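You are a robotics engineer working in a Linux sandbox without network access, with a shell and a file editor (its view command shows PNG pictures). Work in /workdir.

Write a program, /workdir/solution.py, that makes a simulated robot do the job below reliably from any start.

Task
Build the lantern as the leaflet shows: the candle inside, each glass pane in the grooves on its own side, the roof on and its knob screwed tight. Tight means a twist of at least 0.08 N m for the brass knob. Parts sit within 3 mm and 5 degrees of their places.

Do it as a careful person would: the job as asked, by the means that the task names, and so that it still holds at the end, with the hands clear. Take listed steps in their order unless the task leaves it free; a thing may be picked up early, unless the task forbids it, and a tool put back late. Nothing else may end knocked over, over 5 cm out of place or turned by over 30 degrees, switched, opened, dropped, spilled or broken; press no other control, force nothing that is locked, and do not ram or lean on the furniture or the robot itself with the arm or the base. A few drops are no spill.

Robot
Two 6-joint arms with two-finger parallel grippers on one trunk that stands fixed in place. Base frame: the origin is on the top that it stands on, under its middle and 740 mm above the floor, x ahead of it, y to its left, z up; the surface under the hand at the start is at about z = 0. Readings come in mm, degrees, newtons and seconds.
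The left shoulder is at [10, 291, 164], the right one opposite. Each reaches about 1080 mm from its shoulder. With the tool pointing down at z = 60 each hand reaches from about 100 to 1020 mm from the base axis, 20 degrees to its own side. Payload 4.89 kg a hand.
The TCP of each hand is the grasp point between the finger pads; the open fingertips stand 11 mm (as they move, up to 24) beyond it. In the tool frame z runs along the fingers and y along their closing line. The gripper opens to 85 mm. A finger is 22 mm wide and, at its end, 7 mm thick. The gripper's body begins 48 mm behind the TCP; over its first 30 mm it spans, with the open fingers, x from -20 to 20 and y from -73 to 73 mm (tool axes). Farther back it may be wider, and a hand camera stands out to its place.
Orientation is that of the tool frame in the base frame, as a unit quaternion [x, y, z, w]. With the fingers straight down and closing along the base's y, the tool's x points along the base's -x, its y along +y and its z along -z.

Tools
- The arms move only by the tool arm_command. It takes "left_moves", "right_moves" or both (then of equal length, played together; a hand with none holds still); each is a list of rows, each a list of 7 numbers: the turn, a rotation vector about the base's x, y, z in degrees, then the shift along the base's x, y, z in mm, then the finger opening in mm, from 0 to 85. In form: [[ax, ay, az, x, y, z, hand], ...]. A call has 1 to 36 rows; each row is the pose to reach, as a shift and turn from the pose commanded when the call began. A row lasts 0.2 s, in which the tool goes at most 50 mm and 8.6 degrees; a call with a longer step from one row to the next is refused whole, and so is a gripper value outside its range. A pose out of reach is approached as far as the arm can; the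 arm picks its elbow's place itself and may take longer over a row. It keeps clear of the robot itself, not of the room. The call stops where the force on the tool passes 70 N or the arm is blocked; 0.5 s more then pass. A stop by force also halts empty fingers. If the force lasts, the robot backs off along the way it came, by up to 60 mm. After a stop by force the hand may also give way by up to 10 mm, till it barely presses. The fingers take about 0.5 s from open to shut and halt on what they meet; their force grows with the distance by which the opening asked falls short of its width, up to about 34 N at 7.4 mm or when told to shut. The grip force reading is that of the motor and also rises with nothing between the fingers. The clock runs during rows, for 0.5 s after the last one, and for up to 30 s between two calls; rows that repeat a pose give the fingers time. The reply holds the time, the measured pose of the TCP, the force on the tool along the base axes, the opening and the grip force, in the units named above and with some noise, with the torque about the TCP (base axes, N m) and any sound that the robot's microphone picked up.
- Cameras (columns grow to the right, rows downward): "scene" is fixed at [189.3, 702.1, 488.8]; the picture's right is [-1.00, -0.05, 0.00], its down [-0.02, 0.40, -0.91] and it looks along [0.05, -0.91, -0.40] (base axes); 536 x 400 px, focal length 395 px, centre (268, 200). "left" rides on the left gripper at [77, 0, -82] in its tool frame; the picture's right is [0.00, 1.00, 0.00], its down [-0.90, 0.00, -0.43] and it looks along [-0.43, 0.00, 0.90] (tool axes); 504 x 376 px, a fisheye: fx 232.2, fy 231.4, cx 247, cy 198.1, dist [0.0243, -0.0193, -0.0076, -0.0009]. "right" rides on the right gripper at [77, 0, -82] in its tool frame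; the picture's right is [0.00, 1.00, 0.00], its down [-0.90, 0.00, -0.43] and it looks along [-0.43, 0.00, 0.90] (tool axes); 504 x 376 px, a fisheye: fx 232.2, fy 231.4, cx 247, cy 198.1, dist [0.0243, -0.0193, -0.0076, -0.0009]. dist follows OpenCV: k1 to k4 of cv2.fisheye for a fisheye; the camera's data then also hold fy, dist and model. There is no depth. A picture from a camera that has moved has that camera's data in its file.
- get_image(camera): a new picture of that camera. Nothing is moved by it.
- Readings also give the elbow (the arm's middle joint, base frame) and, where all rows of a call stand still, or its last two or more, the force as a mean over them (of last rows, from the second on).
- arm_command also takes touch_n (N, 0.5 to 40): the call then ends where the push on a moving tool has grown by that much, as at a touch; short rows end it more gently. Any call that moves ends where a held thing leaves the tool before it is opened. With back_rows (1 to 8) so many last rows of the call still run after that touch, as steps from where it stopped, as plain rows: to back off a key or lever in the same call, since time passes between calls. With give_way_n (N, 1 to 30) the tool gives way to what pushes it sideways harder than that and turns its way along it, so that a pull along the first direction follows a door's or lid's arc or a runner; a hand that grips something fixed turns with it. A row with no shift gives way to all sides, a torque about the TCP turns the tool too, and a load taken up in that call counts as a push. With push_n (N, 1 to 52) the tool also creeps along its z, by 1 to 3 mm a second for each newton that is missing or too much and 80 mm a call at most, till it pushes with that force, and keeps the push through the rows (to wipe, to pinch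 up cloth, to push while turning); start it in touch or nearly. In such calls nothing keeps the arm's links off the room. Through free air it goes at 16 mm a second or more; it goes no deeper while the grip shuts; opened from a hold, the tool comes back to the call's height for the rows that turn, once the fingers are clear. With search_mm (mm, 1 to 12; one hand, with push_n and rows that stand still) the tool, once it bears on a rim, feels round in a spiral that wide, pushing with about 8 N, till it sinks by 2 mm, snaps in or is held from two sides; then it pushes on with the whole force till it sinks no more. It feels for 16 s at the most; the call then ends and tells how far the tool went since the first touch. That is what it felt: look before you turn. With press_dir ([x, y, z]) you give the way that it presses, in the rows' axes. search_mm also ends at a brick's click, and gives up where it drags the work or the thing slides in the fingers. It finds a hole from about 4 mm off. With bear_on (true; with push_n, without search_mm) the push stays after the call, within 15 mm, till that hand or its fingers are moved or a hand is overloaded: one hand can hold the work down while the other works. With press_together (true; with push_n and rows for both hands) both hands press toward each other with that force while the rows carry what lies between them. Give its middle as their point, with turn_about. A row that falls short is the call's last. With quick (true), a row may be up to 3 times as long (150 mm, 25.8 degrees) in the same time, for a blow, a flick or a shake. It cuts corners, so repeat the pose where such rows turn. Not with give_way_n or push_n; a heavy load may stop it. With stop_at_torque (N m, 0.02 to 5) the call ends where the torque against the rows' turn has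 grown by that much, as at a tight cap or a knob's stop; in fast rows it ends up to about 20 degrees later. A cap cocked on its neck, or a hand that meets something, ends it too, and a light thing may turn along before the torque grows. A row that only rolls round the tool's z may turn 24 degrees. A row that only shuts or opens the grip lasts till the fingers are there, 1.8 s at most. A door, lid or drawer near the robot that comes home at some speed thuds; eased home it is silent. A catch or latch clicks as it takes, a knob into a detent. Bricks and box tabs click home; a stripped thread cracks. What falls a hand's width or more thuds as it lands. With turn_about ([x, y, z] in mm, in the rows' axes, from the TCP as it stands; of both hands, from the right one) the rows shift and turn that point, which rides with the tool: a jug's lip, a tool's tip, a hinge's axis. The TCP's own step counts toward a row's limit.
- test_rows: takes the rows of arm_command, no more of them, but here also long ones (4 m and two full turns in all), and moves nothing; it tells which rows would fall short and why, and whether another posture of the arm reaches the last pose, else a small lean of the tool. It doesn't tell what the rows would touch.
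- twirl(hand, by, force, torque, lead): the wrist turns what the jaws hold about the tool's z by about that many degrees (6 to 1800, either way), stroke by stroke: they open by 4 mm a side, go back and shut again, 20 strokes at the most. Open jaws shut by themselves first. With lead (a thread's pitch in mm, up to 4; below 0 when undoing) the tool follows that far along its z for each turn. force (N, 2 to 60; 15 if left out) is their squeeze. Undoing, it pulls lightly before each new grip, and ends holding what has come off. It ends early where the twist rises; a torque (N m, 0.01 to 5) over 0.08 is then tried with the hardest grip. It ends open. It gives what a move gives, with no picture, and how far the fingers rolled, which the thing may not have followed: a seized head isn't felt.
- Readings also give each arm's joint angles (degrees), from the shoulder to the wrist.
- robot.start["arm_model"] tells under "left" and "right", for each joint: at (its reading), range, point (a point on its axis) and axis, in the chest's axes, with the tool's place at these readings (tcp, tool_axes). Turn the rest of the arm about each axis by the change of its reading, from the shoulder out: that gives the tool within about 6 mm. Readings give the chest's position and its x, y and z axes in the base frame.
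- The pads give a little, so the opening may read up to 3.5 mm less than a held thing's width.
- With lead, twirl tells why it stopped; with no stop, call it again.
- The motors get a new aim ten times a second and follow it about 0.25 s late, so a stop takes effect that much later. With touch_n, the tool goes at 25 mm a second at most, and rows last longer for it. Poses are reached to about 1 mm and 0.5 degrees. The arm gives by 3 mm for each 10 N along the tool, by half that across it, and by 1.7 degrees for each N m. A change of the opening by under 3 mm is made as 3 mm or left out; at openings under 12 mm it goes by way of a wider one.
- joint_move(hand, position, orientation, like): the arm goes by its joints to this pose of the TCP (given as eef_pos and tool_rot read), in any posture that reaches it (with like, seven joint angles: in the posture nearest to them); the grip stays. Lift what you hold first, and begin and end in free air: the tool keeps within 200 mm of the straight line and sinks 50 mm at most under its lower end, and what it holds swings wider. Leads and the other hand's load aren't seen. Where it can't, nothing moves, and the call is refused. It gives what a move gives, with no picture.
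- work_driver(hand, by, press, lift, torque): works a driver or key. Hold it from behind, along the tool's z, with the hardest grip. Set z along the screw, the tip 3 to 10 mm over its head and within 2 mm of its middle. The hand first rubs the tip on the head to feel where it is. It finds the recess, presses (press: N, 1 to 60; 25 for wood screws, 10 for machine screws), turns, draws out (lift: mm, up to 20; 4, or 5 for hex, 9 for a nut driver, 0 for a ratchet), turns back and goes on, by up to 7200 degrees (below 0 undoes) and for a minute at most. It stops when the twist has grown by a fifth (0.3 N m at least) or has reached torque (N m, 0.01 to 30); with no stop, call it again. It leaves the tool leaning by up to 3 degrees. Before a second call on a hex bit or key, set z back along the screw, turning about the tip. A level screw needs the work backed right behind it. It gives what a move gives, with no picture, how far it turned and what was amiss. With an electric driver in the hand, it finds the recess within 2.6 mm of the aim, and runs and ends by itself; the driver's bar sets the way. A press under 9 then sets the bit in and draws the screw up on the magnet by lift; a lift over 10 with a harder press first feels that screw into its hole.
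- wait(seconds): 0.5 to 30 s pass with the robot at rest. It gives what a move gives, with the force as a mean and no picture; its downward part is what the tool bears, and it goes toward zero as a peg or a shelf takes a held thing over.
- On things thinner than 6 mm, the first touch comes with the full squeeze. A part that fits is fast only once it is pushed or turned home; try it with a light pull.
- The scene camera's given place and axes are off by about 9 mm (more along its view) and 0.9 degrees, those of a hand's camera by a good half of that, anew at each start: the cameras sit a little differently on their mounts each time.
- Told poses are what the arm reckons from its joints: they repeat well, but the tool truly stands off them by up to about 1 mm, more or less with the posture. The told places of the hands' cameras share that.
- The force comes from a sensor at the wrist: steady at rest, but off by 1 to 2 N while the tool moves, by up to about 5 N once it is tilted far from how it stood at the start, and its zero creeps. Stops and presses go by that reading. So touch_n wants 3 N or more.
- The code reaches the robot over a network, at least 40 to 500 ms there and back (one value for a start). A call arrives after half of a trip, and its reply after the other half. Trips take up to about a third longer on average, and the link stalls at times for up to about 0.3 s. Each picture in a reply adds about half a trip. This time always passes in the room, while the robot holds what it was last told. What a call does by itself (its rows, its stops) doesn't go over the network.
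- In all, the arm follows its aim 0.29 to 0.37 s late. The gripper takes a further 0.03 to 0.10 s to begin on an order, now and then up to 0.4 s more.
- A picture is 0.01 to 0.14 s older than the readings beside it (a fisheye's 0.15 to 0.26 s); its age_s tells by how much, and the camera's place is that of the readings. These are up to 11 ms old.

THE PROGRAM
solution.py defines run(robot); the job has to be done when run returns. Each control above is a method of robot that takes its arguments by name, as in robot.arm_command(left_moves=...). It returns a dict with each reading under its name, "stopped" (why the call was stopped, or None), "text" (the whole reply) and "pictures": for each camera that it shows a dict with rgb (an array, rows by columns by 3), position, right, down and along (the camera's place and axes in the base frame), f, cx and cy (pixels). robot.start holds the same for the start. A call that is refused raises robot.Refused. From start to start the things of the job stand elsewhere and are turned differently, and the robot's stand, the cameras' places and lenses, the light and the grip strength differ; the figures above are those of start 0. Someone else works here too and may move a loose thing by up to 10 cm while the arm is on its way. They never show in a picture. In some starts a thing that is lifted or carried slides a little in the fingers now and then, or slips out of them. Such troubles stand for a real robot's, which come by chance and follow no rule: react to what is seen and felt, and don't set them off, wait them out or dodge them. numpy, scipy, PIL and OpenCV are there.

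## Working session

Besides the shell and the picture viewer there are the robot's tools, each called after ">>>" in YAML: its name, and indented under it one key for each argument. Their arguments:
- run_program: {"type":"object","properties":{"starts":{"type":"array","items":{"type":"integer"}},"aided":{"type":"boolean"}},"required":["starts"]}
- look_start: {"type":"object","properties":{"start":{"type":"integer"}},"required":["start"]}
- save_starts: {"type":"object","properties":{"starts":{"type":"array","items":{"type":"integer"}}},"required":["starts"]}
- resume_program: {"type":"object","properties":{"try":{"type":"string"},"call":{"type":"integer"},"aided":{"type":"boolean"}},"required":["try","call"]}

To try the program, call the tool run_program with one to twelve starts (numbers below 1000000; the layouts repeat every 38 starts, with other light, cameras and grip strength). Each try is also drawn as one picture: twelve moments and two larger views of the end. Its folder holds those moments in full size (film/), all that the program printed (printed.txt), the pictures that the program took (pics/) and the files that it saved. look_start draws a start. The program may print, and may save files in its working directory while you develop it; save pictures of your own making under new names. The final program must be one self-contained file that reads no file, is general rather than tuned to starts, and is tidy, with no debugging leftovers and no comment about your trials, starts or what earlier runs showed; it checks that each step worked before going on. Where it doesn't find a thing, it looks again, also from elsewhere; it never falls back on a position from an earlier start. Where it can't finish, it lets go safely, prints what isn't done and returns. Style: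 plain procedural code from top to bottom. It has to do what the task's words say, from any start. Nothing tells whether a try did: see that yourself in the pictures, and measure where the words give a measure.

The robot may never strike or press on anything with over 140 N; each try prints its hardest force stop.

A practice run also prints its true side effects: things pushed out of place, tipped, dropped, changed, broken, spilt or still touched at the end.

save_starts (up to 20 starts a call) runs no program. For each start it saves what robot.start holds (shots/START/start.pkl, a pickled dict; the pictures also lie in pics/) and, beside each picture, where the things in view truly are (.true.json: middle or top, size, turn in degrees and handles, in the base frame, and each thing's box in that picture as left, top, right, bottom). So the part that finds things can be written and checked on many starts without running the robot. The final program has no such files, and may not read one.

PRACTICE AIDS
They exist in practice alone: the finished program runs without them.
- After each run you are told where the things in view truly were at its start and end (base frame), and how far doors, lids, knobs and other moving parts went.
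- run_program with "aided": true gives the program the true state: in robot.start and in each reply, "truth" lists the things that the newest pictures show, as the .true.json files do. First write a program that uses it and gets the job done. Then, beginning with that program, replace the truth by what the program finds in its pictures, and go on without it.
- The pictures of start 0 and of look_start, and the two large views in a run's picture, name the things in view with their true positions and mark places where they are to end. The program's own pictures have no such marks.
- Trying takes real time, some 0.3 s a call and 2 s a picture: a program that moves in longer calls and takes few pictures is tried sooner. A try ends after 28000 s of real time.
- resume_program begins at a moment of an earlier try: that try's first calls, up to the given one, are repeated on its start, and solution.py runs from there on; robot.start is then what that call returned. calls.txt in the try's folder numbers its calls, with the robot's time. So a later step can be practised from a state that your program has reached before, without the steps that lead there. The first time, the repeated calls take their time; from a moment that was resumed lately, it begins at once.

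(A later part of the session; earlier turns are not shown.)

```bash
cd /workdir; ls; ls dev; wc -l dev/*.py; cat dev/build.sh; cat dev/core.py
```

```text
dev
pics
runs
shots
solution.py
start0
tmp
base.py
build.sh
cal0.py
cal1.py
cal2.py
cal3.py
col.py
core.py
dbg.py
e1.py
e2.py
e3.py
e4.py
e5.py
e6.py
e7.py
e8.py
ed.py
ends.py
ev.py
feas.py
find.py
fit.py
geo.py
geo2.py
job.py
lib.py
mkends.py
mont.py
plan.py
prep.py
res.py
slides.py
sum.sh
survey.py
t.py
t2.py
t3.py
tfind.py
view.py
x.py
    45 dev/base.py
    80 dev/cal0.py
    15 dev/cal1.py
    26 dev/cal2.py
    28 dev/cal3.py
    45 dev/col.py
   321 dev/core.py
    87 dev/dbg.py
    56 dev/e1.py
    78 dev/e2.py
    55 dev/e3.py
    23 dev/e4.py
    26 dev/e5.py
    26 dev/e6.py
    31 dev/e7.py
    23 dev/e8.py
    12 dev/ed.py
    29 dev/ends.py
    42 dev/ev.py
    60 dev/feas.py
    83 dev/find.py
   204 dev/fit.py
    26 dev/geo.py
    22 dev/geo2.py
   345 dev/job.py
    45 dev/lib.py
    29 dev/mkends.py
    11 dev/mont.py
   156 dev/plan.py
    12 dev/prep.py
     6 dev/res.py
    24 dev/slides.py
   112 dev/survey.py
    18 dev/t.py
     8 dev/t2.py
   199 dev/t3.py
    21 dev/tfind.py
    18 dev/view.py
     9 dev/x.py
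  2456 total
#!/bin/bash
cd /workdir/dev
cat core.py plan.py find.py fit.py survey.py job.py "$@" > ../solution.py
python -c "import ast;ast.parse(open('/workdir/solution.py').read())" && wc -l ../solution.py
import cv2
import numpy as np
from scipy.ndimage import gaussian_filter1d
from scipy.optimize import least_squares
from scipy.spatial.transform import Rotation

HANDS = ("left", "right")
SIDE = {"left": 1, "right": -1}
OTHER = {"left": "right", "right": "left"}
DOWN = np.diag([-1.0, 1.0, -1.0])
UP = np.array([0.0, 0.0, 1.0])
CAMERA_AT = np.array([77.0, 0.0, -82.0])

PANES = ("red", "yellow", "green", "blue")
POSTS = ("post 1", "post 2", "post 3", "post 4")
PARTS = ("candle", *POSTS, *PANES, "roof", "knob")
COLOURS = (*PANES, "white", "dark", "copper", "wood")

state = {}


class Trouble(Exception):
    """A step did not work out."""


# ---------------------------------------------------------------- geometry

def vec(*values):
    return np.array(values, float)


def at_height(point, z):
    return vec(point[0], point[1], z)


def wrap(angle, period=360.0):
    return (angle + period / 2) % period - period / 2


def turn(rotvec):
    return Rotation.from_rotvec(rotvec, degrees=True).as_matrix()


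def turn_of(matrix):
    return Rotation.from_matrix(matrix).as_rotvec(degrees=True)


def spin(yaw):
    return turn([0.0, 0.0, yaw])


def heading(direction):
    return float(np.degrees(np.arctan2(direction[1], direction[0])))


def frame(position, axes=None):
    pose = np.eye(4)
    pose[:3, 3] = position
    if axes is not None:
        pose[:3, :3] = axes
    return pose


def standing(position, yaw=0.0):
    return frame(position, spin(yaw))


def pointing_down(position, yaw):
    return frame(position, spin(yaw) @ DOWN)


def shifted(pose, shift):
    return frame(pose[:3, 3] + shift, pose[:3, :3])


def moved(pose, about, shift, rotvec):
    """The pose, shifted along and turned about the axes of another frame."""
    return about @ frame(shift, turn(rotvec)) @ np.linalg.inv(about) @ pose


def at_level(pose, z):
    return frame(at_height(pose[:3, 3], z), pose[:3, :3])


def raised(pose, z):
    """The pose, lifted to the height z if it is below it."""
    return at_level(pose, max(z, pose[2, 3]))


def apply(pose, points):
    return np.asarray(points, float) @ pose[:3, :3].T + pose[:3, 3]


def ring(radius, z, count=8, first=0.0):
    angles = np.radians(first + 360 * np.arange(count) / count)
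    return np.stack([radius * np.cos(angles), radius * np.sin(angles), np.full(count, float(z))], 1)


def lattice(xs, ys, zs):
    return np.array([(x, y, z) for x in xs for y in ys for z in zs], float)


def yaw_of(pose):
    return heading(pose[:3, 0])


def lean_of(pose):
    return float(np.degrees(np.arccos(min(1.0, abs(pose[2, 2])))))


SOCKETS = [standing(spin(yaw) @ vec(-45, -45, 4), yaw) for yaw in (0, 90, 180, 270)]


def gap_between(a, b):
    return np.linalg.norm(a[:3, 3] - b[:3, 3]), np.linalg.norm(turn_of(a[:3, :3] @ b[:3, :3].T))


# ---------------------------------------------------------------- moving the arms

def order(method, **arguments):
    reply = getattr(state["robot"], method)(**arguments)
    state["reply"] = reply
    return reply


def reading(hand, name):
    return np.array(state["reply"][hand + "_" + name], float)


def tool_pose(hand):
    return frame(reading(hand, "eef_pos"), Rotation.from_quat(reading(hand, "tool_rot")).as_matrix())


def row_to(aim, pose, gap):
    rotation = turn_of(pose[:3, :3] @ aim[:3, :3].T)
    return [float(v) for v in (*rotation, *(pose[:3, 3] - aim[:3, 3]), gap)]


def steps_between(a, b, step, swing=8.0):
    rotation = turn_of(b[:3, :3] @ a[:3, :3].T)
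    shift = b[:3, 3] - a[:3, 3]
    count = max(1, int(np.ceil(max(np.linalg.norm(shift) / step, np.linalg.norm(rotation) / swing))))
    return [frame(a[:3, 3] + shift * k / count, turn(rotation * k / count) @ a[:3, :3])
            for k in range(1, count + 1)]


def move(hand, *poses, gap=None, step=40.0, rest=1, **options):
    """Take the tool through the poses in straight lines; returns why it stopped, or None."""
    arm = state[hand]
    arm["gap"] = arm["gap"] if gap is None else gap
    path = [arm["aim"]]
    for pose in poses or [arm["aim"]]:
        path += steps_between(path[-1], pose, step)
    path = path[1:] + [path[-1]] * rest
    for first in range(0, len(path), 36):
        part = path[first:first + 36]
        rows = [row_to(arm["aim"], pose, arm["gap"]) for pose in part]
        reply = order("arm_command", **{hand + "_moves": rows}, **options)
        off, twist = gap_between(tool_pose(hand), part[-1])
        short = off > 6 or twist > 3
        if reply["stopped"] or short or "push_n" in options or "give_way_n" in options:
            arm["aim"] = tool_pose(hand)
            return reply["stopped"] or ("fell short" if short and not options else None)
        arm["aim"] = part[-1]
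    return None


def go(hand, *poses, **options):
    reason = move(hand, *poses, **options)
    if reason:
        raise Trouble(f"the {hand} arm stopped: {reason}")


# ---------------------------------------------------------------- cameras

def axes_of(picture):
    u, _, v = np.linalg.svd(np.stack([picture["right"], picture["down"], picture["along"]], 1))
    return u @ v


def corrected(picture, fix):
    """The camera of a picture with the found errors of its mount and lens taken out."""
    return {"rgb": picture["rgb"], "picture": picture,
            "pose": frame(picture["position"], axes_of(picture)) @ frame(fix[:3], turn(fix[3:6])),
            "focal": vec(picture["f"], picture["fy"]) * (1 + fix[6] / 100),
            "centre": vec(picture["cx"], picture["cy"]) + fix[7:9],
            "dist": np.asarray(picture["dist"], float) + [fix[9] / 100, 0, 0, 0]}


def project(view, points):
    local = (np.asarray(points, float) - view["pose"][:3, 3]) @ view["pose"][:3, :3]
    radius = np.hypot(local[..., 0], local[..., 1]) + 1e-9
    angle = np.arctan2(radius, local[..., 2])
    bent = angle * np.polyval([*view["dist"][::-1], 1], np.minimum(angle, 1.35) ** 2)
    return view["centre"] + view["focal"] * local[..., :2] * (bent / radius)[..., None]


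def rays(view, pixels):
    flat = (np.asarray(pixels, float) - view["centre"]) / view["focal"]
    bent = np.linalg.norm(flat, axis=-1) + 1e-9
    angle = bent
    for _ in range(5):
        angle = bent / np.polyval([*view["dist"][::-1], 1], np.minimum(angle, 1.35) ** 2)
    local = np.concatenate([flat * (np.sin(angle) / bent)[..., None], np.cos(angle)[..., None]], -1)
    return local @ view["pose"][:3, :3].T


def on_level(view, pixels, z):
    origin, way = view["pose"][:3, 3], rays(view, pixels)
    return origin + way * ((z - origin[2]) / np.minimum(way[..., 2], -1e-3))[..., None]


def sample(image, pixels, smooth=cv2.INTER_LINEAR):
    pixels = np.asarray(pixels, np.float32)
    return cv2.remap(image, pixels[..., 0], pixels[..., 1], smooth)


def level_grid(centre, half, pitch, z):
    xs, ys = (middle + np.arange(-reach, reach + pitch / 2, pitch) for middle, reach in zip(centre, half * np.ones(2)))
    return np.stack(np.broadcast_arrays(xs[None, :], ys[:, None], float(z)), -1)


def unhidden(view, points, screens=()):
    """Which points lie in the picture, clear of the hand's own fingers and of the given blocks."""
    pixels = project(view, points)
    height, width = view["rgb"].shape[:2]
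    inside = (np.abs(pixels - [width / 2, height / 2]) < [width / 2 - 4, height / 2 - 4]).all(-1)
    inside &= np.linalg.norm(pixels - [width / 2, height / 2], axis=-1) < 0.48 * width
    to_tool = np.linalg.inv(view["tool"])
    eye, local = apply(to_tool, view["pose"][:3, 3]), apply(to_tool, points)
    tips = 26 - 13 * (view["gap"] / 85) ** 2
    for x in (12.0, 0.0, -12.0):
        share = (eye[0] - x) / np.maximum(eye[0] - local[..., 0], 1e-6)
        cut = eye + (local - eye) * share[..., None]
        fingers = (np.abs(cut[..., 1]) > view["gap"] / 2 - 1) & (np.abs(cut[..., 1]) < 75) & (cut[..., 2] < tips)
        inside &= ~((share < 1) & (fingers | (cut[..., 2] < -40)))
    for pose, (x, y, low, high) in screens:
        eye = (view["pose"][:3, 3] - pose[:3, 3]) @ pose[:3, :3]
        way = (points - view["pose"][:3, 3]) @ pose[:3, :3] + 1e-9
        near, far = (vec(-x, -y, low) + 0.5 - eye) / way, (vec(x, y, high) - 0.5 - eye) / way
        enter, leave = np.minimum(near, far).max(-1), np.maximum(near, far).min(-1)
        inside &= ~((enter < np.minimum(leave, 1)) & (leave > 0))
    return inside


def look(hand):
    order("wait", seconds=0.5)
    picture = state["robot"].get_image(camera=hand)["pictures"][hand]
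    tool = frame(reading(hand, "eef_pos"), axes_of(picture) @ state[hand]["mount"])
    view = corrected({**picture, "position": apply(tool, CAMERA_AT)}, state[hand]["fix"])
    held = state[hand]["held"]
    load = {held["name"]: tool @ np.linalg.inv(held["grip"])} if held else {}
    return {**view, "tool": tool, "gap": float(reading(hand, "finger_gap")), "load": load}


def table_grain(view, grid):
    """The table's fine markings as seen from above, and where they can be trusted."""
    rgb = view["rgb"].astype(np.float32)
    woody = ((rgb[..., 0] > 60) & (rgb[..., 0] > 1.2 * rgb[..., 2])).astype(np.uint8)
    woody = cv2.erode(cv2.morphologyEx(woody, cv2.MORPH_CLOSE, np.ones((5, 5))), np.ones((5, 5)))
    pixels = project(view, grid)
    grain = sample(np.log(rgb.mean(2) + 8), pixels, cv2.INTER_CUBIC)
    offset = grid - view["pose"][:3, 3]
    steep = np.hypot(offset[..., 0], offset[..., 1]) < -1.15 * offset[..., 2]
    usable = sample(woody, pixels, cv2.INTER_NEAREST) * steep
    return cv2.GaussianBlur(grain, (0, 0), 1) - cv2.GaussianBlur(grain, (0, 0), 4), usable


def match_grain(first, second, grid, reach):
    """Pairs of table points at which two top views show the same marking."""
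    half = 14
    rim = half + reach + 1
    usable = np.zeros_like(first[1])
    usable[rim:-rim, rim:-rim] = cv2.erode(first[1] & second[1], np.ones((33, 33)))[rim:-rim, rim:-rim]
    corners = cv2.goodFeaturesToTrack(first[0], 250, 0.003, 14, mask=usable, blockSize=9)
    pairs = []
    for x, y in [] if corners is None else corners[:, 0].astype(int):
        window = second[0][y - rim + 1:y + rim, x - rim + 1:x + rim]
        score = cv2.matchTemplate(window, first[0][y - half:y + half + 1, x - half:x + half + 1], cv2.TM_CCOEFF_NORMED)
        _, best, _, (i, j) = cv2.minMaxLoc(score)
        if best < 0.7 or min(i, j) == 0 or max(i, j) == 2 * reach:
            continue
        s = score[j - 1:j + 2, i - 1:i + 2]
        skew = (s[2, 2] + s[0, 0] - s[2, 0] - s[0, 2]) / 4
        curve = np.array([[s[1, 0] + s[1, 2] - 2 * best, skew], [skew, s[0, 1] + s[2, 1] - 2 * best]])
        if np.linalg.eigvalsh(curve)[1] < -0.03:
            slide = vec(i, j) - reach - np.linalg.solve(curve, [(s[1, 2] - s[1, 0]) / 2, (s[2, 1] - s[0, 1]) / 2])
            pairs.append([grid[y, x], grid[y, x] + vec(*slide, 0)])
    return np.array(pairs).reshape(-1, 2, 3)


def calibrate(views):
    """Errors of a hand camera's mount and lens, from views of the table that have to agree."""
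    spread = vec(3, 3, 6, 0.6, 0.6, 0.6, 3, 3, 3, 3, 0.15, 0.15)
    grid = level_grid(np.mean([view["tool"][:3, 3] for view in views], 0), 330, 1.0, 0)

    def adjusted(fix):
        result = [corrected(view["picture"], fix) for view in views]
        for new, view in zip(result, views):
            pivot = view["tool"][:3, 3]
            new["pose"] = frame(pivot, turn([fix[10], fix[11], 0])) @ frame(-pivot) @ new["pose"]
        return result

    def misfit(fix):
        cameras = adjusted(fix)
        apart = np.concatenate([(on_level(cameras[i], a, 0) - on_level(cameras[j], b, 0))[:, :2].ravel()
                                for i, j, a, b in links])
        return np.r_[np.sign(apart) * np.sqrt(np.log1p((apart / scatter) ** 2)), 3 * fix / spread]

    fix = np.zeros(12)
    for reach, scatter in ((20, 2.0), (4, 0.6), (2, 0.3)):
        cameras = adjusted(fix)
        grains = [table_grain(camera, grid) for camera in cameras]
        links = []
        for j in range(len(views)):
            for i in range(j):
                pairs = match_grain(grains[i], grains[j], grid, reach)
                links.append((i, j, project(cameras[i], pairs[:, 0]), project(cameras[j], pairs[:, 1])))
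        solved = least_squares(misfit, fix, x_scale=spread, max_nfev=25)
        fix = solved.x
    return fix, int((np.abs(solved.fun[:-12]) < 1).sum() // 2)
```

```bash
cd /workdir; cat dev/plan.py; cat dev/find.py
```

```text
# ---------------------------------------------------------------- keeping clear

BLOCKS = {"base": [(60, 60, 0, 22)], "candle": [(17, 17, 0, 33)], "knob": [(12, 12, 0, 26)],
          "roof": [(60, 60, 0, 14), (35, 35, 0, 26), (13, 13, 0, 64)], "post": [(8, 8, 0, 130)],
          "pane": [(41, 2, 0, 108)], "rack": [(32, 32, 0, 22)], "tray": [(57, 30, 0, 20)],
          "leaflet": [(210, 165, -130, 0)]}
STAND = [(frame([0, 0, 0]), (48, 48, 0, 60)), (frame([0, 0, 0]), (76, 27, 60, 112)),
         (frame([0, 0, 100], turn([0, -15, 0])), (22, 15, 0, 800))]


def kind(name):
    return "pane" if name in PANES else name.split()[0]


def arm_points(hand, poses):
    """Shoulder, elbow, wrist points and sideways direction for tool poses, and how far inside its range the arm is."""
    side, shoulder = SIDE[hand], state[hand]["shoulder"]
    along = poses[:, :3, 2]
    wrist = poses[:, :3, 3] - 242 * along
    offset = wrist - shoulder
    radius = np.hypot(offset[:, 0], offset[:, 1])
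    azimuth = np.arctan2(offset[:, 1], offset[:, 0]) + side * np.arcsin(np.minimum(1, 134 / radius))
    ahead = np.stack([np.cos(azimuth), np.sin(azimuth), 0 * azimuth], 1)
    inward = side * np.cross(ahead, UP)
    link = side * np.cross(inward, along)
    bent = np.linalg.norm(link, axis=1)
    link /= bent[:, None] + 1e-9
    forearm = wrist - 100 * link - 134 * inward
    span = np.linalg.norm(forearm - shoulder, axis=1)
    rise = np.arctan2(forearm[:, 2] - shoulder[2], ((forearm - shoulder) * ahead).sum(1))
    rise += np.arccos(np.clip((span ** 2 + 425 ** 2 - 392 ** 2) / (850 * span), -1, 1))
    elbow = shoulder + 425 * (np.cos(rise)[:, None] * ahead + np.sin(rise)[:, None] * UP)
    roll = np.degrees(np.arccos(np.clip(-(poses[:, :3, 0] * link).sum(1), -1, 1)))
    slack = np.min([radius - 155, 812 - span, span - 150, 3 * (171 - roll), 200 * (bent - 0.3),
                    3 * (110 - np.degrees(np.abs(azimuth)))], 0)
    return shoulder + 0 * elbow, elbow, forearm, wrist, inward, slack


def beads(a, b, radius, count):
    """Spheres (x, y, z, radius) strung from a to b."""
    centres = np.stack([a + (b - a) * t for t in np.linspace(0, 1, count)], -2)
    return np.concatenate([centres, np.full(centres.shape[:-1] + (1,), float(radius))], -1)


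def hand_spheres(gap):
    tips = 24 - 13 * (gap / 85) ** 2
    spheres = [(0, 0, -122, 40), (0, 0, -160, 42), (0, 0, -200, 42), (80, 0, -88, 27), (52, 0, -120, 20), (0, 0, -70, 22)]
    for side in (-1, 1):
        spheres += [(x, side * (gap / 2 + 5), z, 6) for x in (-5, 5) for z in (tips - 6, tips - 18)]
        spheres += [(0, side * (gap / 2 + 12), -18, 14), (0, side * (gap / 4 + 33), -45, 19), (0, side * 45, -72, 22),
                    (0, side * 22, -85, 24)]
    return np.array(spheres, float)


def arm_spheres(hand, poses, gap, load=()):
    """Spheres around the shoulder, the rest of the arm and the hand with its load, and the arm's slack."""
    shoulder, elbow, forearm, wrist, inward, slack = arm_points(hand, poses)
    upper = np.concatenate([beads(shoulder - 120 * UP, shoulder, 68, 4),
                            beads(shoulder + 55 * inward, shoulder + 165 * inward, 62, 4),
                            beads(shoulder + 138 * inward, elbow + 138 * inward, 54, 9)], 1)
    lower = np.concatenate([beads(elbow + 20 * inward, elbow + 150 * inward, 58, 3), beads(elbow, forearm, 46, 9),
                            beads(forearm, forearm + 134 * inward, 46, 4), beads(forearm + 134 * inward, wrist, 46, 3)], 1)
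    local = np.concatenate([hand_spheres(gap), np.reshape(load, (-1, 4))])
    tool = np.repeat(local[None], len(poses), 0)
    tool[..., :3] = np.einsum("nij,kj->nki", poses[:, :3, :3], local[:, :3]) + poses[:, None, :3, 3]
    return upper, lower, tool, slack


def blocks(things, without=()):
    return [(pose, size) for name, pose in things.items() if name not in without for size in BLOCKS[kind(name)]]


def from_blocks(spheres, listed):
    """Least distance of each row of spheres from the blocks."""
    least = np.full(spheres.shape[:-1], np.inf)
    for pose, (x, y, low, high) in listed:
        local = (spheres[..., :3] - pose[:3, 3]) @ pose[:3, :3] - [0, 0, (low + high) / 2]
        least = np.minimum(least, np.linalg.norm(np.maximum(np.abs(local) - [x, y, (high - low) / 2], 0), axis=-1))
    return (least - spheres[..., 3]).min(-1)


def from_spheres(a, b):
    apart = np.linalg.norm(a[:, :, None, :3] - b[:, None, :, :3], axis=-1)
    return (apart - a[:, :, None, 3] - b[:, None, :, 3]).min((1, 2))


def clearance(hand, poses, gap, without=(), load=()):
    """How much room is left at each pose; below zero it is out of reach or touches something."""
    upper, lower, tool, slack = arm_spheres(hand, np.array(poses), gap, load)
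    neighbour = np.concatenate(arm_spheres(OTHER[hand], parked(OTHER[hand])[None], 85)[:3], 1)
    arm = np.concatenate([upper[:, 4:], lower], 1)
    return np.min([slack, from_blocks(arm, blocks(state["things"]) + STAND) - 4,
                   from_blocks(tool, blocks(state["things"], without) + STAND),
                   from_spheres(tool, upper) - 18, from_spheres(np.concatenate([arm, tool], 1), neighbour) - 20], 0)


def corners_of(listed):
    return np.concatenate([apply(pose, lattice([-x, x], [-y, y], [low, high])) for pose, (x, y, low, high) in listed])


def load_spheres(name, grip):
    corners = corners_of(blocks({name: np.linalg.inv(grip)}))
    return np.c_[corners, np.full(len(corners), 5.0)]


def travel_height(pose, load=()):
    """Height of the tool at which the fingers and their load pass over all the parts."""
    hang = max([26.0] + [-(pose[:3, :3] @ sphere[:3])[2] for sphere in load])
    return corners_of(blocks(state["things"], ["leaflet"]) + STAND[:2])[:, 2].max() + 28 + hang


def swing(start, goal, vias, extra):
    """Poses along straight legs, the tool turning about the vertical the short way plus extra degrees."""
    angle = wrap(heading(goal[:3, 1]) - heading(start[:3, 1])) + extra
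    rest = turn_of(spin(-angle) @ goal[:3, :3] @ start[:3, :3].T)
    corners = np.array([start[:3, 3], *vias, goal[:3, 3]])
    marks = np.r_[0, np.cumsum(np.linalg.norm(np.diff(corners, axis=0), axis=1) + 1e-6)]
    count = 1 + int(max(marks[-1] / 38, (abs(angle) + np.linalg.norm(rest)) / 7.5))
    return [frame([np.interp(t * marks[-1], marks, corners[:, k]) for k in range(3)],
                  spin(angle * t) @ turn(rest * t) @ start[:3, :3]) for t in np.linspace(0, 1, count + 1)]


def travel(hand, goal, gap=None):
    """Go up, over everything and down to the goal by the route that leaves most room."""
    arm = state[hand]
    if gap_between(goal, parked(hand))[0] > 10:
        make_way_for(hand)
    if np.linalg.norm((goal - arm["aim"])[:2, 3]) < 6 and gap_between(goal, arm["aim"])[1] < 5:
        return go(hand, goal, gap=gap)
    load = load_spheres(arm["held"]["name"], arm["held"]["grip"]) if arm["held"] else ()
    level = max(travel_height(arm["aim"], load), travel_height(goal, load))
    routes = []
    for height in (level, level + 70, level + 150):
        for vias in ([], [(320, 0)], [(280, 120 * SIDE[hand])], [(330, -150 * SIDE[hand])], [(430, 150 * SIDE[hand])]):
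            for extra in (0, 360, -360):
                path = swing(raised(arm["aim"], height), raised(goal, height), [at_height(v, height) for v in vias], extra)
                room = clearance(hand, path, max(arm["gap"], gap or 0), load=load)
                routes.append((min(room.min(), 15) - 0.05 * len(path) - 0.01 * (height - level), room.min(), path))
        if max(route[1] for route in routes) > 8:
            break
    _, room, path = max(routes, key=lambda route: route[0])
    if room < -6:
        raise Trouble(f"no free way for the {hand} arm")
    go(hand, path[0], rest=0)
    go(hand, *path[1:], goal, gap=gap)


def parked(hand):
    return pointing_down([190, 170 * SIDE[hand], 640], 0)


def make_way_for(hand):
    other = OTHER[hand]
    if gap_between(state[other]["aim"], parked(other))[0] > 10:
        travel(other, parked(other))

# ---------------------------------------------------------------- finding things by their colours

def ramp(values, low, high):
    return np.clip((values - low) / (high - low), 0, 1)


def colour_maps(view):
    """How much each pixel looks like each of COLOURS, judged against the table's wood."""
    if "colours" not in view:
        rgb = cv2.GaussianBlur(view["rgb"].astype(np.float32), (0, 0), 0.7) + 6
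        tones = np.log(np.dstack([rgb.mean(2), rgb[..., 0] / rgb[..., 1], rgb[..., 2] / rgb[..., 1]]))
        woody = (tones[..., 0] > 4.2) & (np.abs(tones[..., 1] - 0.25) < 0.2) & (np.abs(tones[..., 2] + 0.5) < 0.3)
        light, red, blue = np.moveaxis(tones - np.median(tones[woody], 0), 2, 0)
        tint = red + 0.17 * light
        neutral = ramp(np.abs(tint), 0.2, 0.12)
        crimson = ramp(red + blue, 0.36, 0.48) * ramp(red, 0.25, 0.35)
        view["colours"] = np.dstack([
            crimson,
            neutral * ramp(blue, -0.17, -0.32) * ramp(light, -0.9, -0.6),
            ramp(tint, -0.16, -0.28) * ramp(blue, 0.1, 0.0),
            ramp(blue, 0.5, 0.62),
            ramp(blue, 0.18, 0.28) * ramp(blue, 0.6, 0.5) * ramp(light, -0.1, 0.15),
            ramp(light, -0.45, -0.7) * ramp(tint, 0.25, 0.15) * ramp(red, -0.1, 0.0),
            ramp(tint, 0.12, 0.2) * (1 - crimson),
            neutral * ramp(np.abs(blue), 0.22, 0.12) * ramp(light, -0.7, -0.45)])
    return view["colours"]


def marks_of(name):
    """Groups of points of a thing that show a colour (weight above zero) or must not show it."""
    sloping = np.tan(np.radians(36))
    return {
        "base": [("dark", 0.7, ring(63.6, 22, 4, 45)), ("dark", -0.7, ring(45, 22, 4)), ("yellow", 0.3, ring(21.5, 27))],
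        "candle": [("white", 1, ring(13, 16)), ("white", -2, ring(31, 10))],
        "knob": [("yellow", 1, np.r_[ring(7, 16), [16 * UP]]), ("yellow", -1, ring(20, 16)), ("yellow", -1, [55 * UP])],
        "roof": [("copper", 1, np.r_[ring(74, 10, 4, 45), ring(52, 10, 4), ring(30, 22)]),
                 ("copper", -1, np.r_[ring(74, 10, 4, 17), ring(74, 10, 4, -17)])],
        "post": [("dark", 1, lattice([0], [0], [40, 70, 100, 125])), ("dark", -0.5, ring(18, 125))],
        "pane": [(name, 1, lattice([-35, 35], [0], [40, 70, 100])), (name, -0.5, lattice([-50, 50], [0], [70, 100])),
                 (name, -0.5, lattice([-35, 35], [-14, 14], [100]))],
        "leaflet": [("white", 1, [(x, (z - 133) * sloping, z) for x in (-195, -70, 70, 195) for z in (16, 70, 125)]),
                    ("wood", 1, np.r_[lattice([-180, -60, 60, 180], [-112], [0]), lattice([-228, 228], [-85], [0])]),
                    ("white", -1, [(x, (z - 133) * sloping, z) for x in (-228, 228) for z in (16, 70)])],
    }[kind(name)]


def votes(views, points, screens):
    """Share of the views that show each colour at the points."""
    total, count = 0, 0.3
    for view in views:
        nearness = 400 / np.maximum(np.linalg.norm(points - view["pose"][:3, 3], axis=-1), 300)
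        weight = (unhidden(view, points, screens + blocks(view["load"])) * nearness ** 2)[..., None]
        total, count = total + weight * sample(colour_maps(view), project(view, points)), count + weight
    return total / count


def survey_grid(views, centre, half, pitch, screens):
    return {"views": views, "centre": centre, "half": half, "pitch": pitch, "screens": screens, "levels": {}}


def score_map(grid, marks, yaw):
    """How well the marks, turned by yaw, match the pictures with their origin at each grid point."""
    score = 0
    for colour, weight, points in marks:
        for x, y, z in np.asarray(points) @ spin(yaw).T:
            if z not in grid["levels"]:
                level = votes(grid["views"], level_grid(grid["centre"], grid["half"], grid["pitch"], z), grid["screens"])
                grid["levels"][z] = dict(zip(COLOURS, cv2.split(level.astype(np.float32))))
            level = grid["levels"][z][colour]
            shift = np.array([[1, 0, -x / grid["pitch"]], [0, 1, -y / grid["pitch"]]])
            score = score + cv2.warpAffine(level, shift, level.shape[::-1]) * (weight / len(points))
    return score


def best_match(grid, marks, yaws, taken=()):
    """Pose and score of the marks' best match, away from the places that are taken."""
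    scores = np.array([score_map(grid, marks, yaw) for yaw in yaws])
    places = level_grid(grid["centre"], grid["half"], grid["pitch"], 0)
    for place, radius in taken:
        scores[:, np.linalg.norm(places - at_height(place, 0), axis=-1) < radius] = -1
    k, row, column = np.unravel_index(np.argmax(scores), scores.shape)
    return standing(places[row, column], yaws[k]), float(scores[k, row, column])
```

```bash
cd /workdir; cat dev/fit.py; cat dev/survey.py
```

```text
# ---------------------------------------------------------------- fitting a thing's edges to pictures

def box(x, y, low, high):
    return lattice([-x, x], [-y, y], [low, high])


def turned_body(*profile):
    return np.concatenate([ring(radius, z, 36) for radius, z in profile])


BODIES = {"post": np.r_[box(8, 8, 2.5, 130), box(5.5, 5.5, 0, 1)], "pane": box(41, 1.5, 0, 108), "roof": box(60, 60, 0, 13),
          "candle": turned_body((19, 0), (19, 16)),
          "knob": turned_body((7.5, 0), (11, 9.5), (12.8, 13), (12.8, 18), (11.8, 22), (9.5, 25), (6, 26))}
HOLDER_TOP = {"post": 22, "pane": 20}
ENDS = {"post": (8, 2.5, 130, (-6, -4.5, 4.5, 6)), "pane": (41, 0, 108, (-0.6, 0, 0.6))}


def edge_points(corners, centre, pitch=0.75):
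    """Points along a closed polygon; each row is the point, the edge's direction and its outer side."""
    rows = []
    for a, b in zip(corners, np.roll(corners, -1, 0)):
        count = max(1, int(np.linalg.norm(b - a) / pitch))
        points = a + (b - a) * ((np.arange(count) + 0.5) / count)[:, None]
        rows.append(np.stack(np.broadcast_arrays(points, (b - a) / np.linalg.norm(b - a), points - centre), 1))
    return np.concatenate(rows)


def outline(body, eye):
    """Silhouette of a convex body as seen from the eye."""
    centre = body.mean(0)
    axes = np.linalg.svd((centre - eye)[None])[2]
    local = (body - eye) @ axes.T
    hull = cv2.convexHull((local[:, 1:] / local[:, :1]).astype(np.float32), returnPoints=False)[:, 0]
    return edge_points(body[hull], centre)


def free_sockets():
    return [socket for socket in SOCKETS if not any(np.allclose(socket, place) for place in state["built"].values())]


def body_of(name, pose):
    """The points that span a thing, without the foot that a holder or the base hides."""
    body = BODIES[kind(name)].copy()
    if kind(name) in ("post", "pane") and 3 < pose[2, 3] < 9:
        body[:, 2] = np.maximum(body[:, 2], HOLDER_TOP[kind(name)] - pose[2, 3])
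    return body


def edges_of(name, pose, eye):
    """Edges of a thing that show from the eye, in its own frame; the lantern's are those of its upper parts."""
    eye = apply(np.linalg.inv(pose), eye)
    if name != "base":
        return outline(body_of(name, pose), eye)
    tops = ["roof"] if "roof" in state["built"] else [post for post in POSTS if post in state["built"]]
    return np.concatenate([outline(apply(state["built"][top], body_of(top, state["built"][top])), eye) for top in tops] +
                          [edge_points(apply(socket, ring(11.67, 18, 4, 45)), apply(socket, 18 * UP))
                           for socket in free_sockets()])


def lantern_at(pose):
    return {"base": pose, **{name: pose @ place for name, place in state["built"].items()}}


def screens_for(name, pose, view):
    """Blocks that may hide a thing which stands at the pose."""
    if name == "base":
        return blocks({**state["things"], **view["load"], **lantern_at(pose)})
    return blocks({**state["things"], **view["load"]}, [name]) + blocks({name: pose})[1:]


def shade_of(name, view):
    """A picture in which the thing is darker than what lies around it."""
    rgb = view["rgb"].astype(np.float32)
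    if name == "roof" or name == "base" and "roof" in state["built"]:
        return -np.log((rgb[..., 0] + 6) / (rgb[..., 1] + 6)) - 0.2 * np.log(rgb.mean(2) + 6)
    if kind(name) in ("base", "post"):
        return rgb.max(2) / np.percentile(rgb.max(2), 75)
    if name == "candle":
        return -0.5 * rgb[..., 2] / np.percentile(rgb[..., 2], 75)
    channel, sign = {"red": (0, -1), "green": (0, 1), "blue": (2, -1), "yellow": (2, 1), "knob": (2, 1)}[name]
    return sign * np.log((rgb[..., channel] + 20) / (rgb[..., 1] + 20))


def find_edges(view, shade, edges, reach):
    """For each model point, the nearby pixel at which the shade rises most toward the outer side."""
    pixels = project(view, edges[:, 0])
    along = project(view, edges[:, 0] + 0.1 * edges[:, 1]) - pixels
    along /= np.linalg.norm(along, axis=1)[:, None] + 1e-9
    normal = along[:, ::-1] * [1, -1]
    normal *= np.sign(((project(view, edges[:, 0] + 0.01 * edges[:, 2]) - pixels) * normal).sum(1))[:, None]
    offsets = np.arange(-reach - 1, reach + 1.01, 0.25)
    spots = pixels[:, None] + offsets[None, :, None] * normal[:, None]
    profile = sum(sample(shade, spots + k * along[:, None], cv2.INTER_CUBIC) for k in (-0.8, 0, 0.8)) / 3
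    rise = cv2.GaussianBlur(profile[:, 4:] - profile[:, :-4], (9, 1), 1.5)
    offsets = offsets[2:-2]
    best = np.argmax((rise * (1 - 0.4 * (offsets / (reach + 1)) ** 2))[:, 1:-1], 1) + 1
    before, peak, after = (rise[np.arange(len(best)), best + k] for k in (-1, 0, 1))
    bend = np.minimum(before - 2 * peak + after, -1e-9)
    found = offsets[best] + 0.25 * np.clip((before - after) / (2 * bend), -2, 2)
    return pixels + normal * found[:, None], normal, (peak > 0.03) & (np.abs(found) < reach)


def fit_edges(views, name, pose, spread, reaches=(5, 2.5, 1.5), about=None):
    """Pose at which a thing's edges lie on the pictured ones, and for each view the share of its edges that do.

    spread tells how far it may be off along and about its own axes, or those of the frame about.
    """
    spread, about = vec(*spread), pose if about is None else about
    free = np.flatnonzero(spread)
    shades = [shade_of(name, view) for view in views]

    def posed(values):
        full = np.zeros(6)
        full[free] = values[:-1]
        return moved(pose, about, full[:3], full[3:])

    def distances(values):
        return [((project(view, apply(posed(values), points)) - pixels) * normal).sum(1) + values[-1]
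                for view, points, pixels, normal in seen]

    def misfit(values):
        apart = np.concatenate(distances(values)) / scatter
        return np.r_[np.sign(apart) * np.sqrt(np.log1p(apart ** 2) * 20 / len(apart)), values / np.r_[spread[free], 0.3]]

    values = np.zeros(len(free) + 1)
    for reach in reaches:
        seen, totals, now, scatter = [], [], posed(values), reach / 4
        for view, shade in zip(views, shades):
            edges = edges_of(name, now, view["pose"][:3, 3])
            points = apply(now, edges[:, 0])
            chosen = np.unique(np.round(project(view, points)), axis=0, return_index=True)[1]
            edges = edges[chosen[unhidden(view, points[chosen], screens_for(name, now, view))]]
            if len(edges):
                placed = edges @ now[:3, :3].T + [now[:3, 3], np.zeros(3), np.zeros(3)]
                pixels, normal, good = find_edges(view, shade, placed, reach)
                seen.append((view, edges[good, 0], pixels[good], normal[good]))
                totals.append(len(edges))
        if sum(len(entry[1]) for entry in seen) < 15:
            return pose, np.zeros(1)
        values = least_squares(misfit, values, max_nfev=15).x
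    state["last_fit"] = (views, seen, posed(values), values)
    return posed(values), np.array([(np.abs(apart) < 0.8).sum() for apart in distances(values)]) / np.maximum(totals, 15)


def colour_steps(view, points, offsets):
    """How sharply the colour changes down the picture through the points, where it does not do so beside them."""
    light, pixels = np.log(view["rgb"].astype(np.float32) + 20), project(view, points)
    beside = np.array([pixels[np.argmin(pixels[:, 0])] - [5, 0], pixels[np.argmax(pixels[:, 0])] + [5, 0]])
    profiles = [sample(light, line[:, None] + offsets[:, None] * [0, 1], cv2.INTER_CUBIC).mean(0) for line in (pixels, beside)]
    inner, outer = (cv2.GaussianBlur(np.gradient(profile, offsets, axis=0), (1, 21), 3) for profile in profiles)
    steps = np.minimum(np.linalg.norm(inner, axis=1), np.linalg.norm(inner - outer, axis=1))
    return np.sqrt(steps / (steps.max() + 0.02))


def fit_ends(view, name, pose, about, spread):
    """Pose of a long part that the hand's camera sees end-on, from the three corners that show.

    spread tells how far it may be off along x and z and about y of the frame about.
    """
    half, foot, top, across = ENDS[kind(name)]
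    facing = pose @ standing([0, 0, 0], 90 * round(heading(apply(np.linalg.inv(pose), view["pose"][:3, 3])) / 90))
    trials = lattice(np.linspace(-2.5, 2.5, 21), np.linspace(-2, 0.2, 45), np.linspace(-2.5, 2.5, 81)) * spread
    sine, cosine = np.sin(np.radians(trials[:, 2])), np.cos(np.radians(trials[:, 2]))
    score = np.exp(-(trials[:, 1:] / [1.5, 0.7]) ** 2) @ [0.05, 0.4] - 0.08 * ((trials / spread) ** 2).sum(1)
    offsets = np.arange(-30, 30, 0.25)
    for x, z, weight, blur in ((half, foot, 1.7, 0.1), (half, top, 1, 7), (-half, top, 1, 7)):
        a, b, c = apply(np.linalg.inv(about) @ facing, [x, 0, z])
        corners = np.stack([trials[:, 0] + a * cosine + c * sine, b + 0 * sine, trials[:, 1] + c * cosine - a * sine], 1)
        rows = (project(view, apply(about, corners)) - project(view, apply(about, [a, b, c])))[:, 1]
        steps = gaussian_filter1d(colour_steps(view, apply(facing, lattice([x], across, [z])), offsets), blur)
        score += weight * np.interp(rows, offsets, steps, 0, 0)
    x, z, pitch = trials[np.argmax(score)]
    return moved(pose, about, [x, 0, z], [0, pitch, 0])


def groove_evidence(views, pose):
    """For each side of a post, how strongly the pictures show a groove there."""
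    evidence = np.zeros(4)
    for view in views:
        light = np.log(view["rgb"].astype(np.float32).mean(2) + 6)
        for side in range(4):
            face = pose @ standing([0, 0, 0], 90 * side)
            eye = apply(np.linalg.inv(face), view["pose"][:3, 3])
            lines = [lattice([5, 6, 7], [0], [130])]
            if eye[0] > 40:
                lines.append(lattice([8], [0], np.arange(80, 128, 4)))
            for line in lines:
                points = apply(face, line + lattice([0], [0, -5, 5], [0])[:, None])
                seen = unhidden(view, points[0], blocks(state["things"]))
                middle, left, right = sample(light, project(view, points))
                if seen.any():
                    evidence[side] += np.minimum(np.abs(middle - left), np.abs(middle - right))[seen].mean()
    return evidence


def turn_to_grooves(views, pose):
    """A post's pose, turned so that its two grooves face along its own x and y."""
    evidence = groove_evidence(views, pose)
    lead = evidence - np.roll(evidence, 2)
    sureness = np.minimum(lead, np.roll(lead, -1))
    if sureness.max() < 0.05:
        raise Trouble("cannot tell where a post's grooves are")
    return pose @ standing([0, 0, 0], 90 * np.argmax(sureness))

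# ---------------------------------------------------------------- surveying the table

YAWS = {"base": range(0, 90, 4), "roof": range(0, 90, 5), "pane": range(0, 180, 5), "leaflet": range(-140, -39, 3)}
LEAST_SCORE = {"base": 0.5, "roof": 0.55, "pane": 0.25, "post": 0.5, "candle": 0.45, "knob": 0.3, "leaflet": 1.3}
HOLDER = {"post": "rack", "pane": "tray"}
OVERVIEWS = [(230, 0, 330), (330, 280, 310), (460, 280, 350), (420, 40, 350)]


def spread_of(name, shift):
    """How far a standing thing may be off: in place, in lean and in yaw."""
    return shift, shift, 0, 2.0 * (kind(name) == "pane"), 0, 0 if name in ("candle", "knob") else shift


def refine(name, pose, views):
    """Fit a roughly placed thing to the views that are nearest to it."""
    centre = apply(pose, UP * BLOCKS[kind(name)][-1][3])[None]
    views = [view for view in views if unhidden(view, centre, screens_for(name, pose, view))[0] or name == "base"]
    views = sorted(views, key=lambda view: np.linalg.norm(view["pose"][:3, 3] - centre))[:5]
    turns = (0, 22, 45, 67) if kind(name) == "post" else (0,)
    return max((fit_edges(views, name, pose @ standing([0, 0, 0], yaw), spread_of(name, 10), (7, 4, 2, 1.5))
                for yaw in turns), key=lambda fit: fit[1].mean())


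def stand_on_table_or_holder(name, pose, views):
    """Fit a thing at the heights at which it can stand: a pane in its tray, a post in its rack or on the table."""
    heights = {"pane": [6], "post": [6, 0]}.get(kind(name), [0])
    return max((refine(name, at_level(pose, z), views) for z in heights), key=lambda fit: fit[1].mean() + 0.015 * fit[0][2, 3])


def record(name, pose):
    things = state["things"]
    things.update(lantern_at(pose) if name == "base" else {name: pose})
    if kind(name) in HOLDER and name not in state["built"] and pose[2, 3] > 3:
        things[f"{HOLDER[kind(name)]} of {name}"] = standing(at_height(pose[:3, 3], 0), yaw_of(pose))


def lantern_marks():
    marks = marks_of("base") if "roof" not in state["built"] else []
    for name, place in state["built"].items():
        if kind(name) in ("post", "roof"):
            marks += [(colour, weight, apply(place, points)) for colour, weight, points in marks_of(name)]
    total = sum(max(0, weight) for _, weight, _ in marks)
    return [(colour, weight / total, points) for colour, weight, points in marks]


def find_all(views):
    """Find the lantern, the leaflet and all loose parts anew in the views."""
    things, middle = state["things"], vec(340, -20, 0)
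    earlier = things.get("base")
    held = [state[hand]["held"]["name"] for hand in HANDS if state[hand]["held"]]
    loose = [name for name in ("roof", *PANES, *POSTS, "candle", "knob") if name not in state["built"] and name not in held]
    for name in ("base", "leaflet", *state["built"], *loose):
        things.pop(name, None)
    pose, score = best_match(survey_grid(views, middle, vec(440, 640), 7, []), marks_of("leaflet"), YAWS["leaflet"])
    if score > LEAST_SCORE["leaflet"]:
        things["leaflet"] = pose @ frame(133 * UP, turn([54, 0, 0]))
    grid = survey_grid(views, middle, vec(360, 620), 4, blocks(things, [n for n in things if n != "leaflet"]))
    yaws = YAWS["base"] if earlier is None else yaw_of(earlier) + np.arange(-44, 45, 4)
    pose, score = best_match(grid, lantern_marks(), yaws)
    if score < LEAST_SCORE["base"] * (0.7 if state["built"] else 1):
        if earlier is not None:
            record("base", earlier)
        raise Trouble("the base is not to be seen")
    record("base", refine("base", pose, views)[0])
    taken = [(things["base"][:3, 3], 75), (np.zeros(3), 65)] + [(state[hand]["shoulder"], 85) for hand in HANDS]
    for name in loose:
        if name == "candle" or name == "knob" and "candle" not in loose:
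            grid = survey_grid(views, middle, vec(360, 620), 4, blocks(things))
        misleading = []
        while name not in things and len(misleading) < 3:
            pose, score = best_match(grid, marks_of(name), YAWS.get(kind(name), [0]), taken + misleading)
            if score < LEAST_SCORE[kind(name)]:
                break
            misleading.append((pose[:3, 3], 25))
            pose, shares = stand_on_table_or_holder(name, pose, views)
            if shares.mean() > 0.3:
                record(name, pose)
                taken.append((pose[:3, 3], 28))


def overview(hand):
    """Pictures of the hand's half of the table from above."""
    views = []
    for x, y, z in OVERVIEWS:
        pose = pointing_down([x, y * SIDE[hand], z], 0)
        if clearance(hand, [pose], state[hand]["gap"])[0] > 0:
            travel(hand, pose)
            views.append(look(hand))
    return views


def calibrate_camera(hand):
    side, views = SIDE[hand], []
    for x, y, z, yaw in ((330, 100, 330, 0), (300, 100, 200, 110), (300, 100, 200, 0), (300, 100, 200, -110), (300, 0, 200, 0)):
        go(hand, pointing_down([x, y * side, z], yaw * side))
        views.append(look(hand))
    fix, matches = calibrate(views)
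    if matches < 100:
        raise Trouble(f"the {hand} camera's pictures of the table do not agree")
    state[hand]["fix"] = fix
    return [{**view, **corrected(view["picture"], fix)} for view in views]


def first_survey():
    for hand in HANDS:
        go(hand, raised(state[hand]["aim"], 330))
    go("right", pointing_down([330, -250, 400], 0), parked("right"))
    views = calibrate_camera("left")
    go("left", pointing_down([280, 120, 380], 0), parked("left"))
    views += calibrate_camera("right")
    find_all(views + overview("right") + overview("left"))
```

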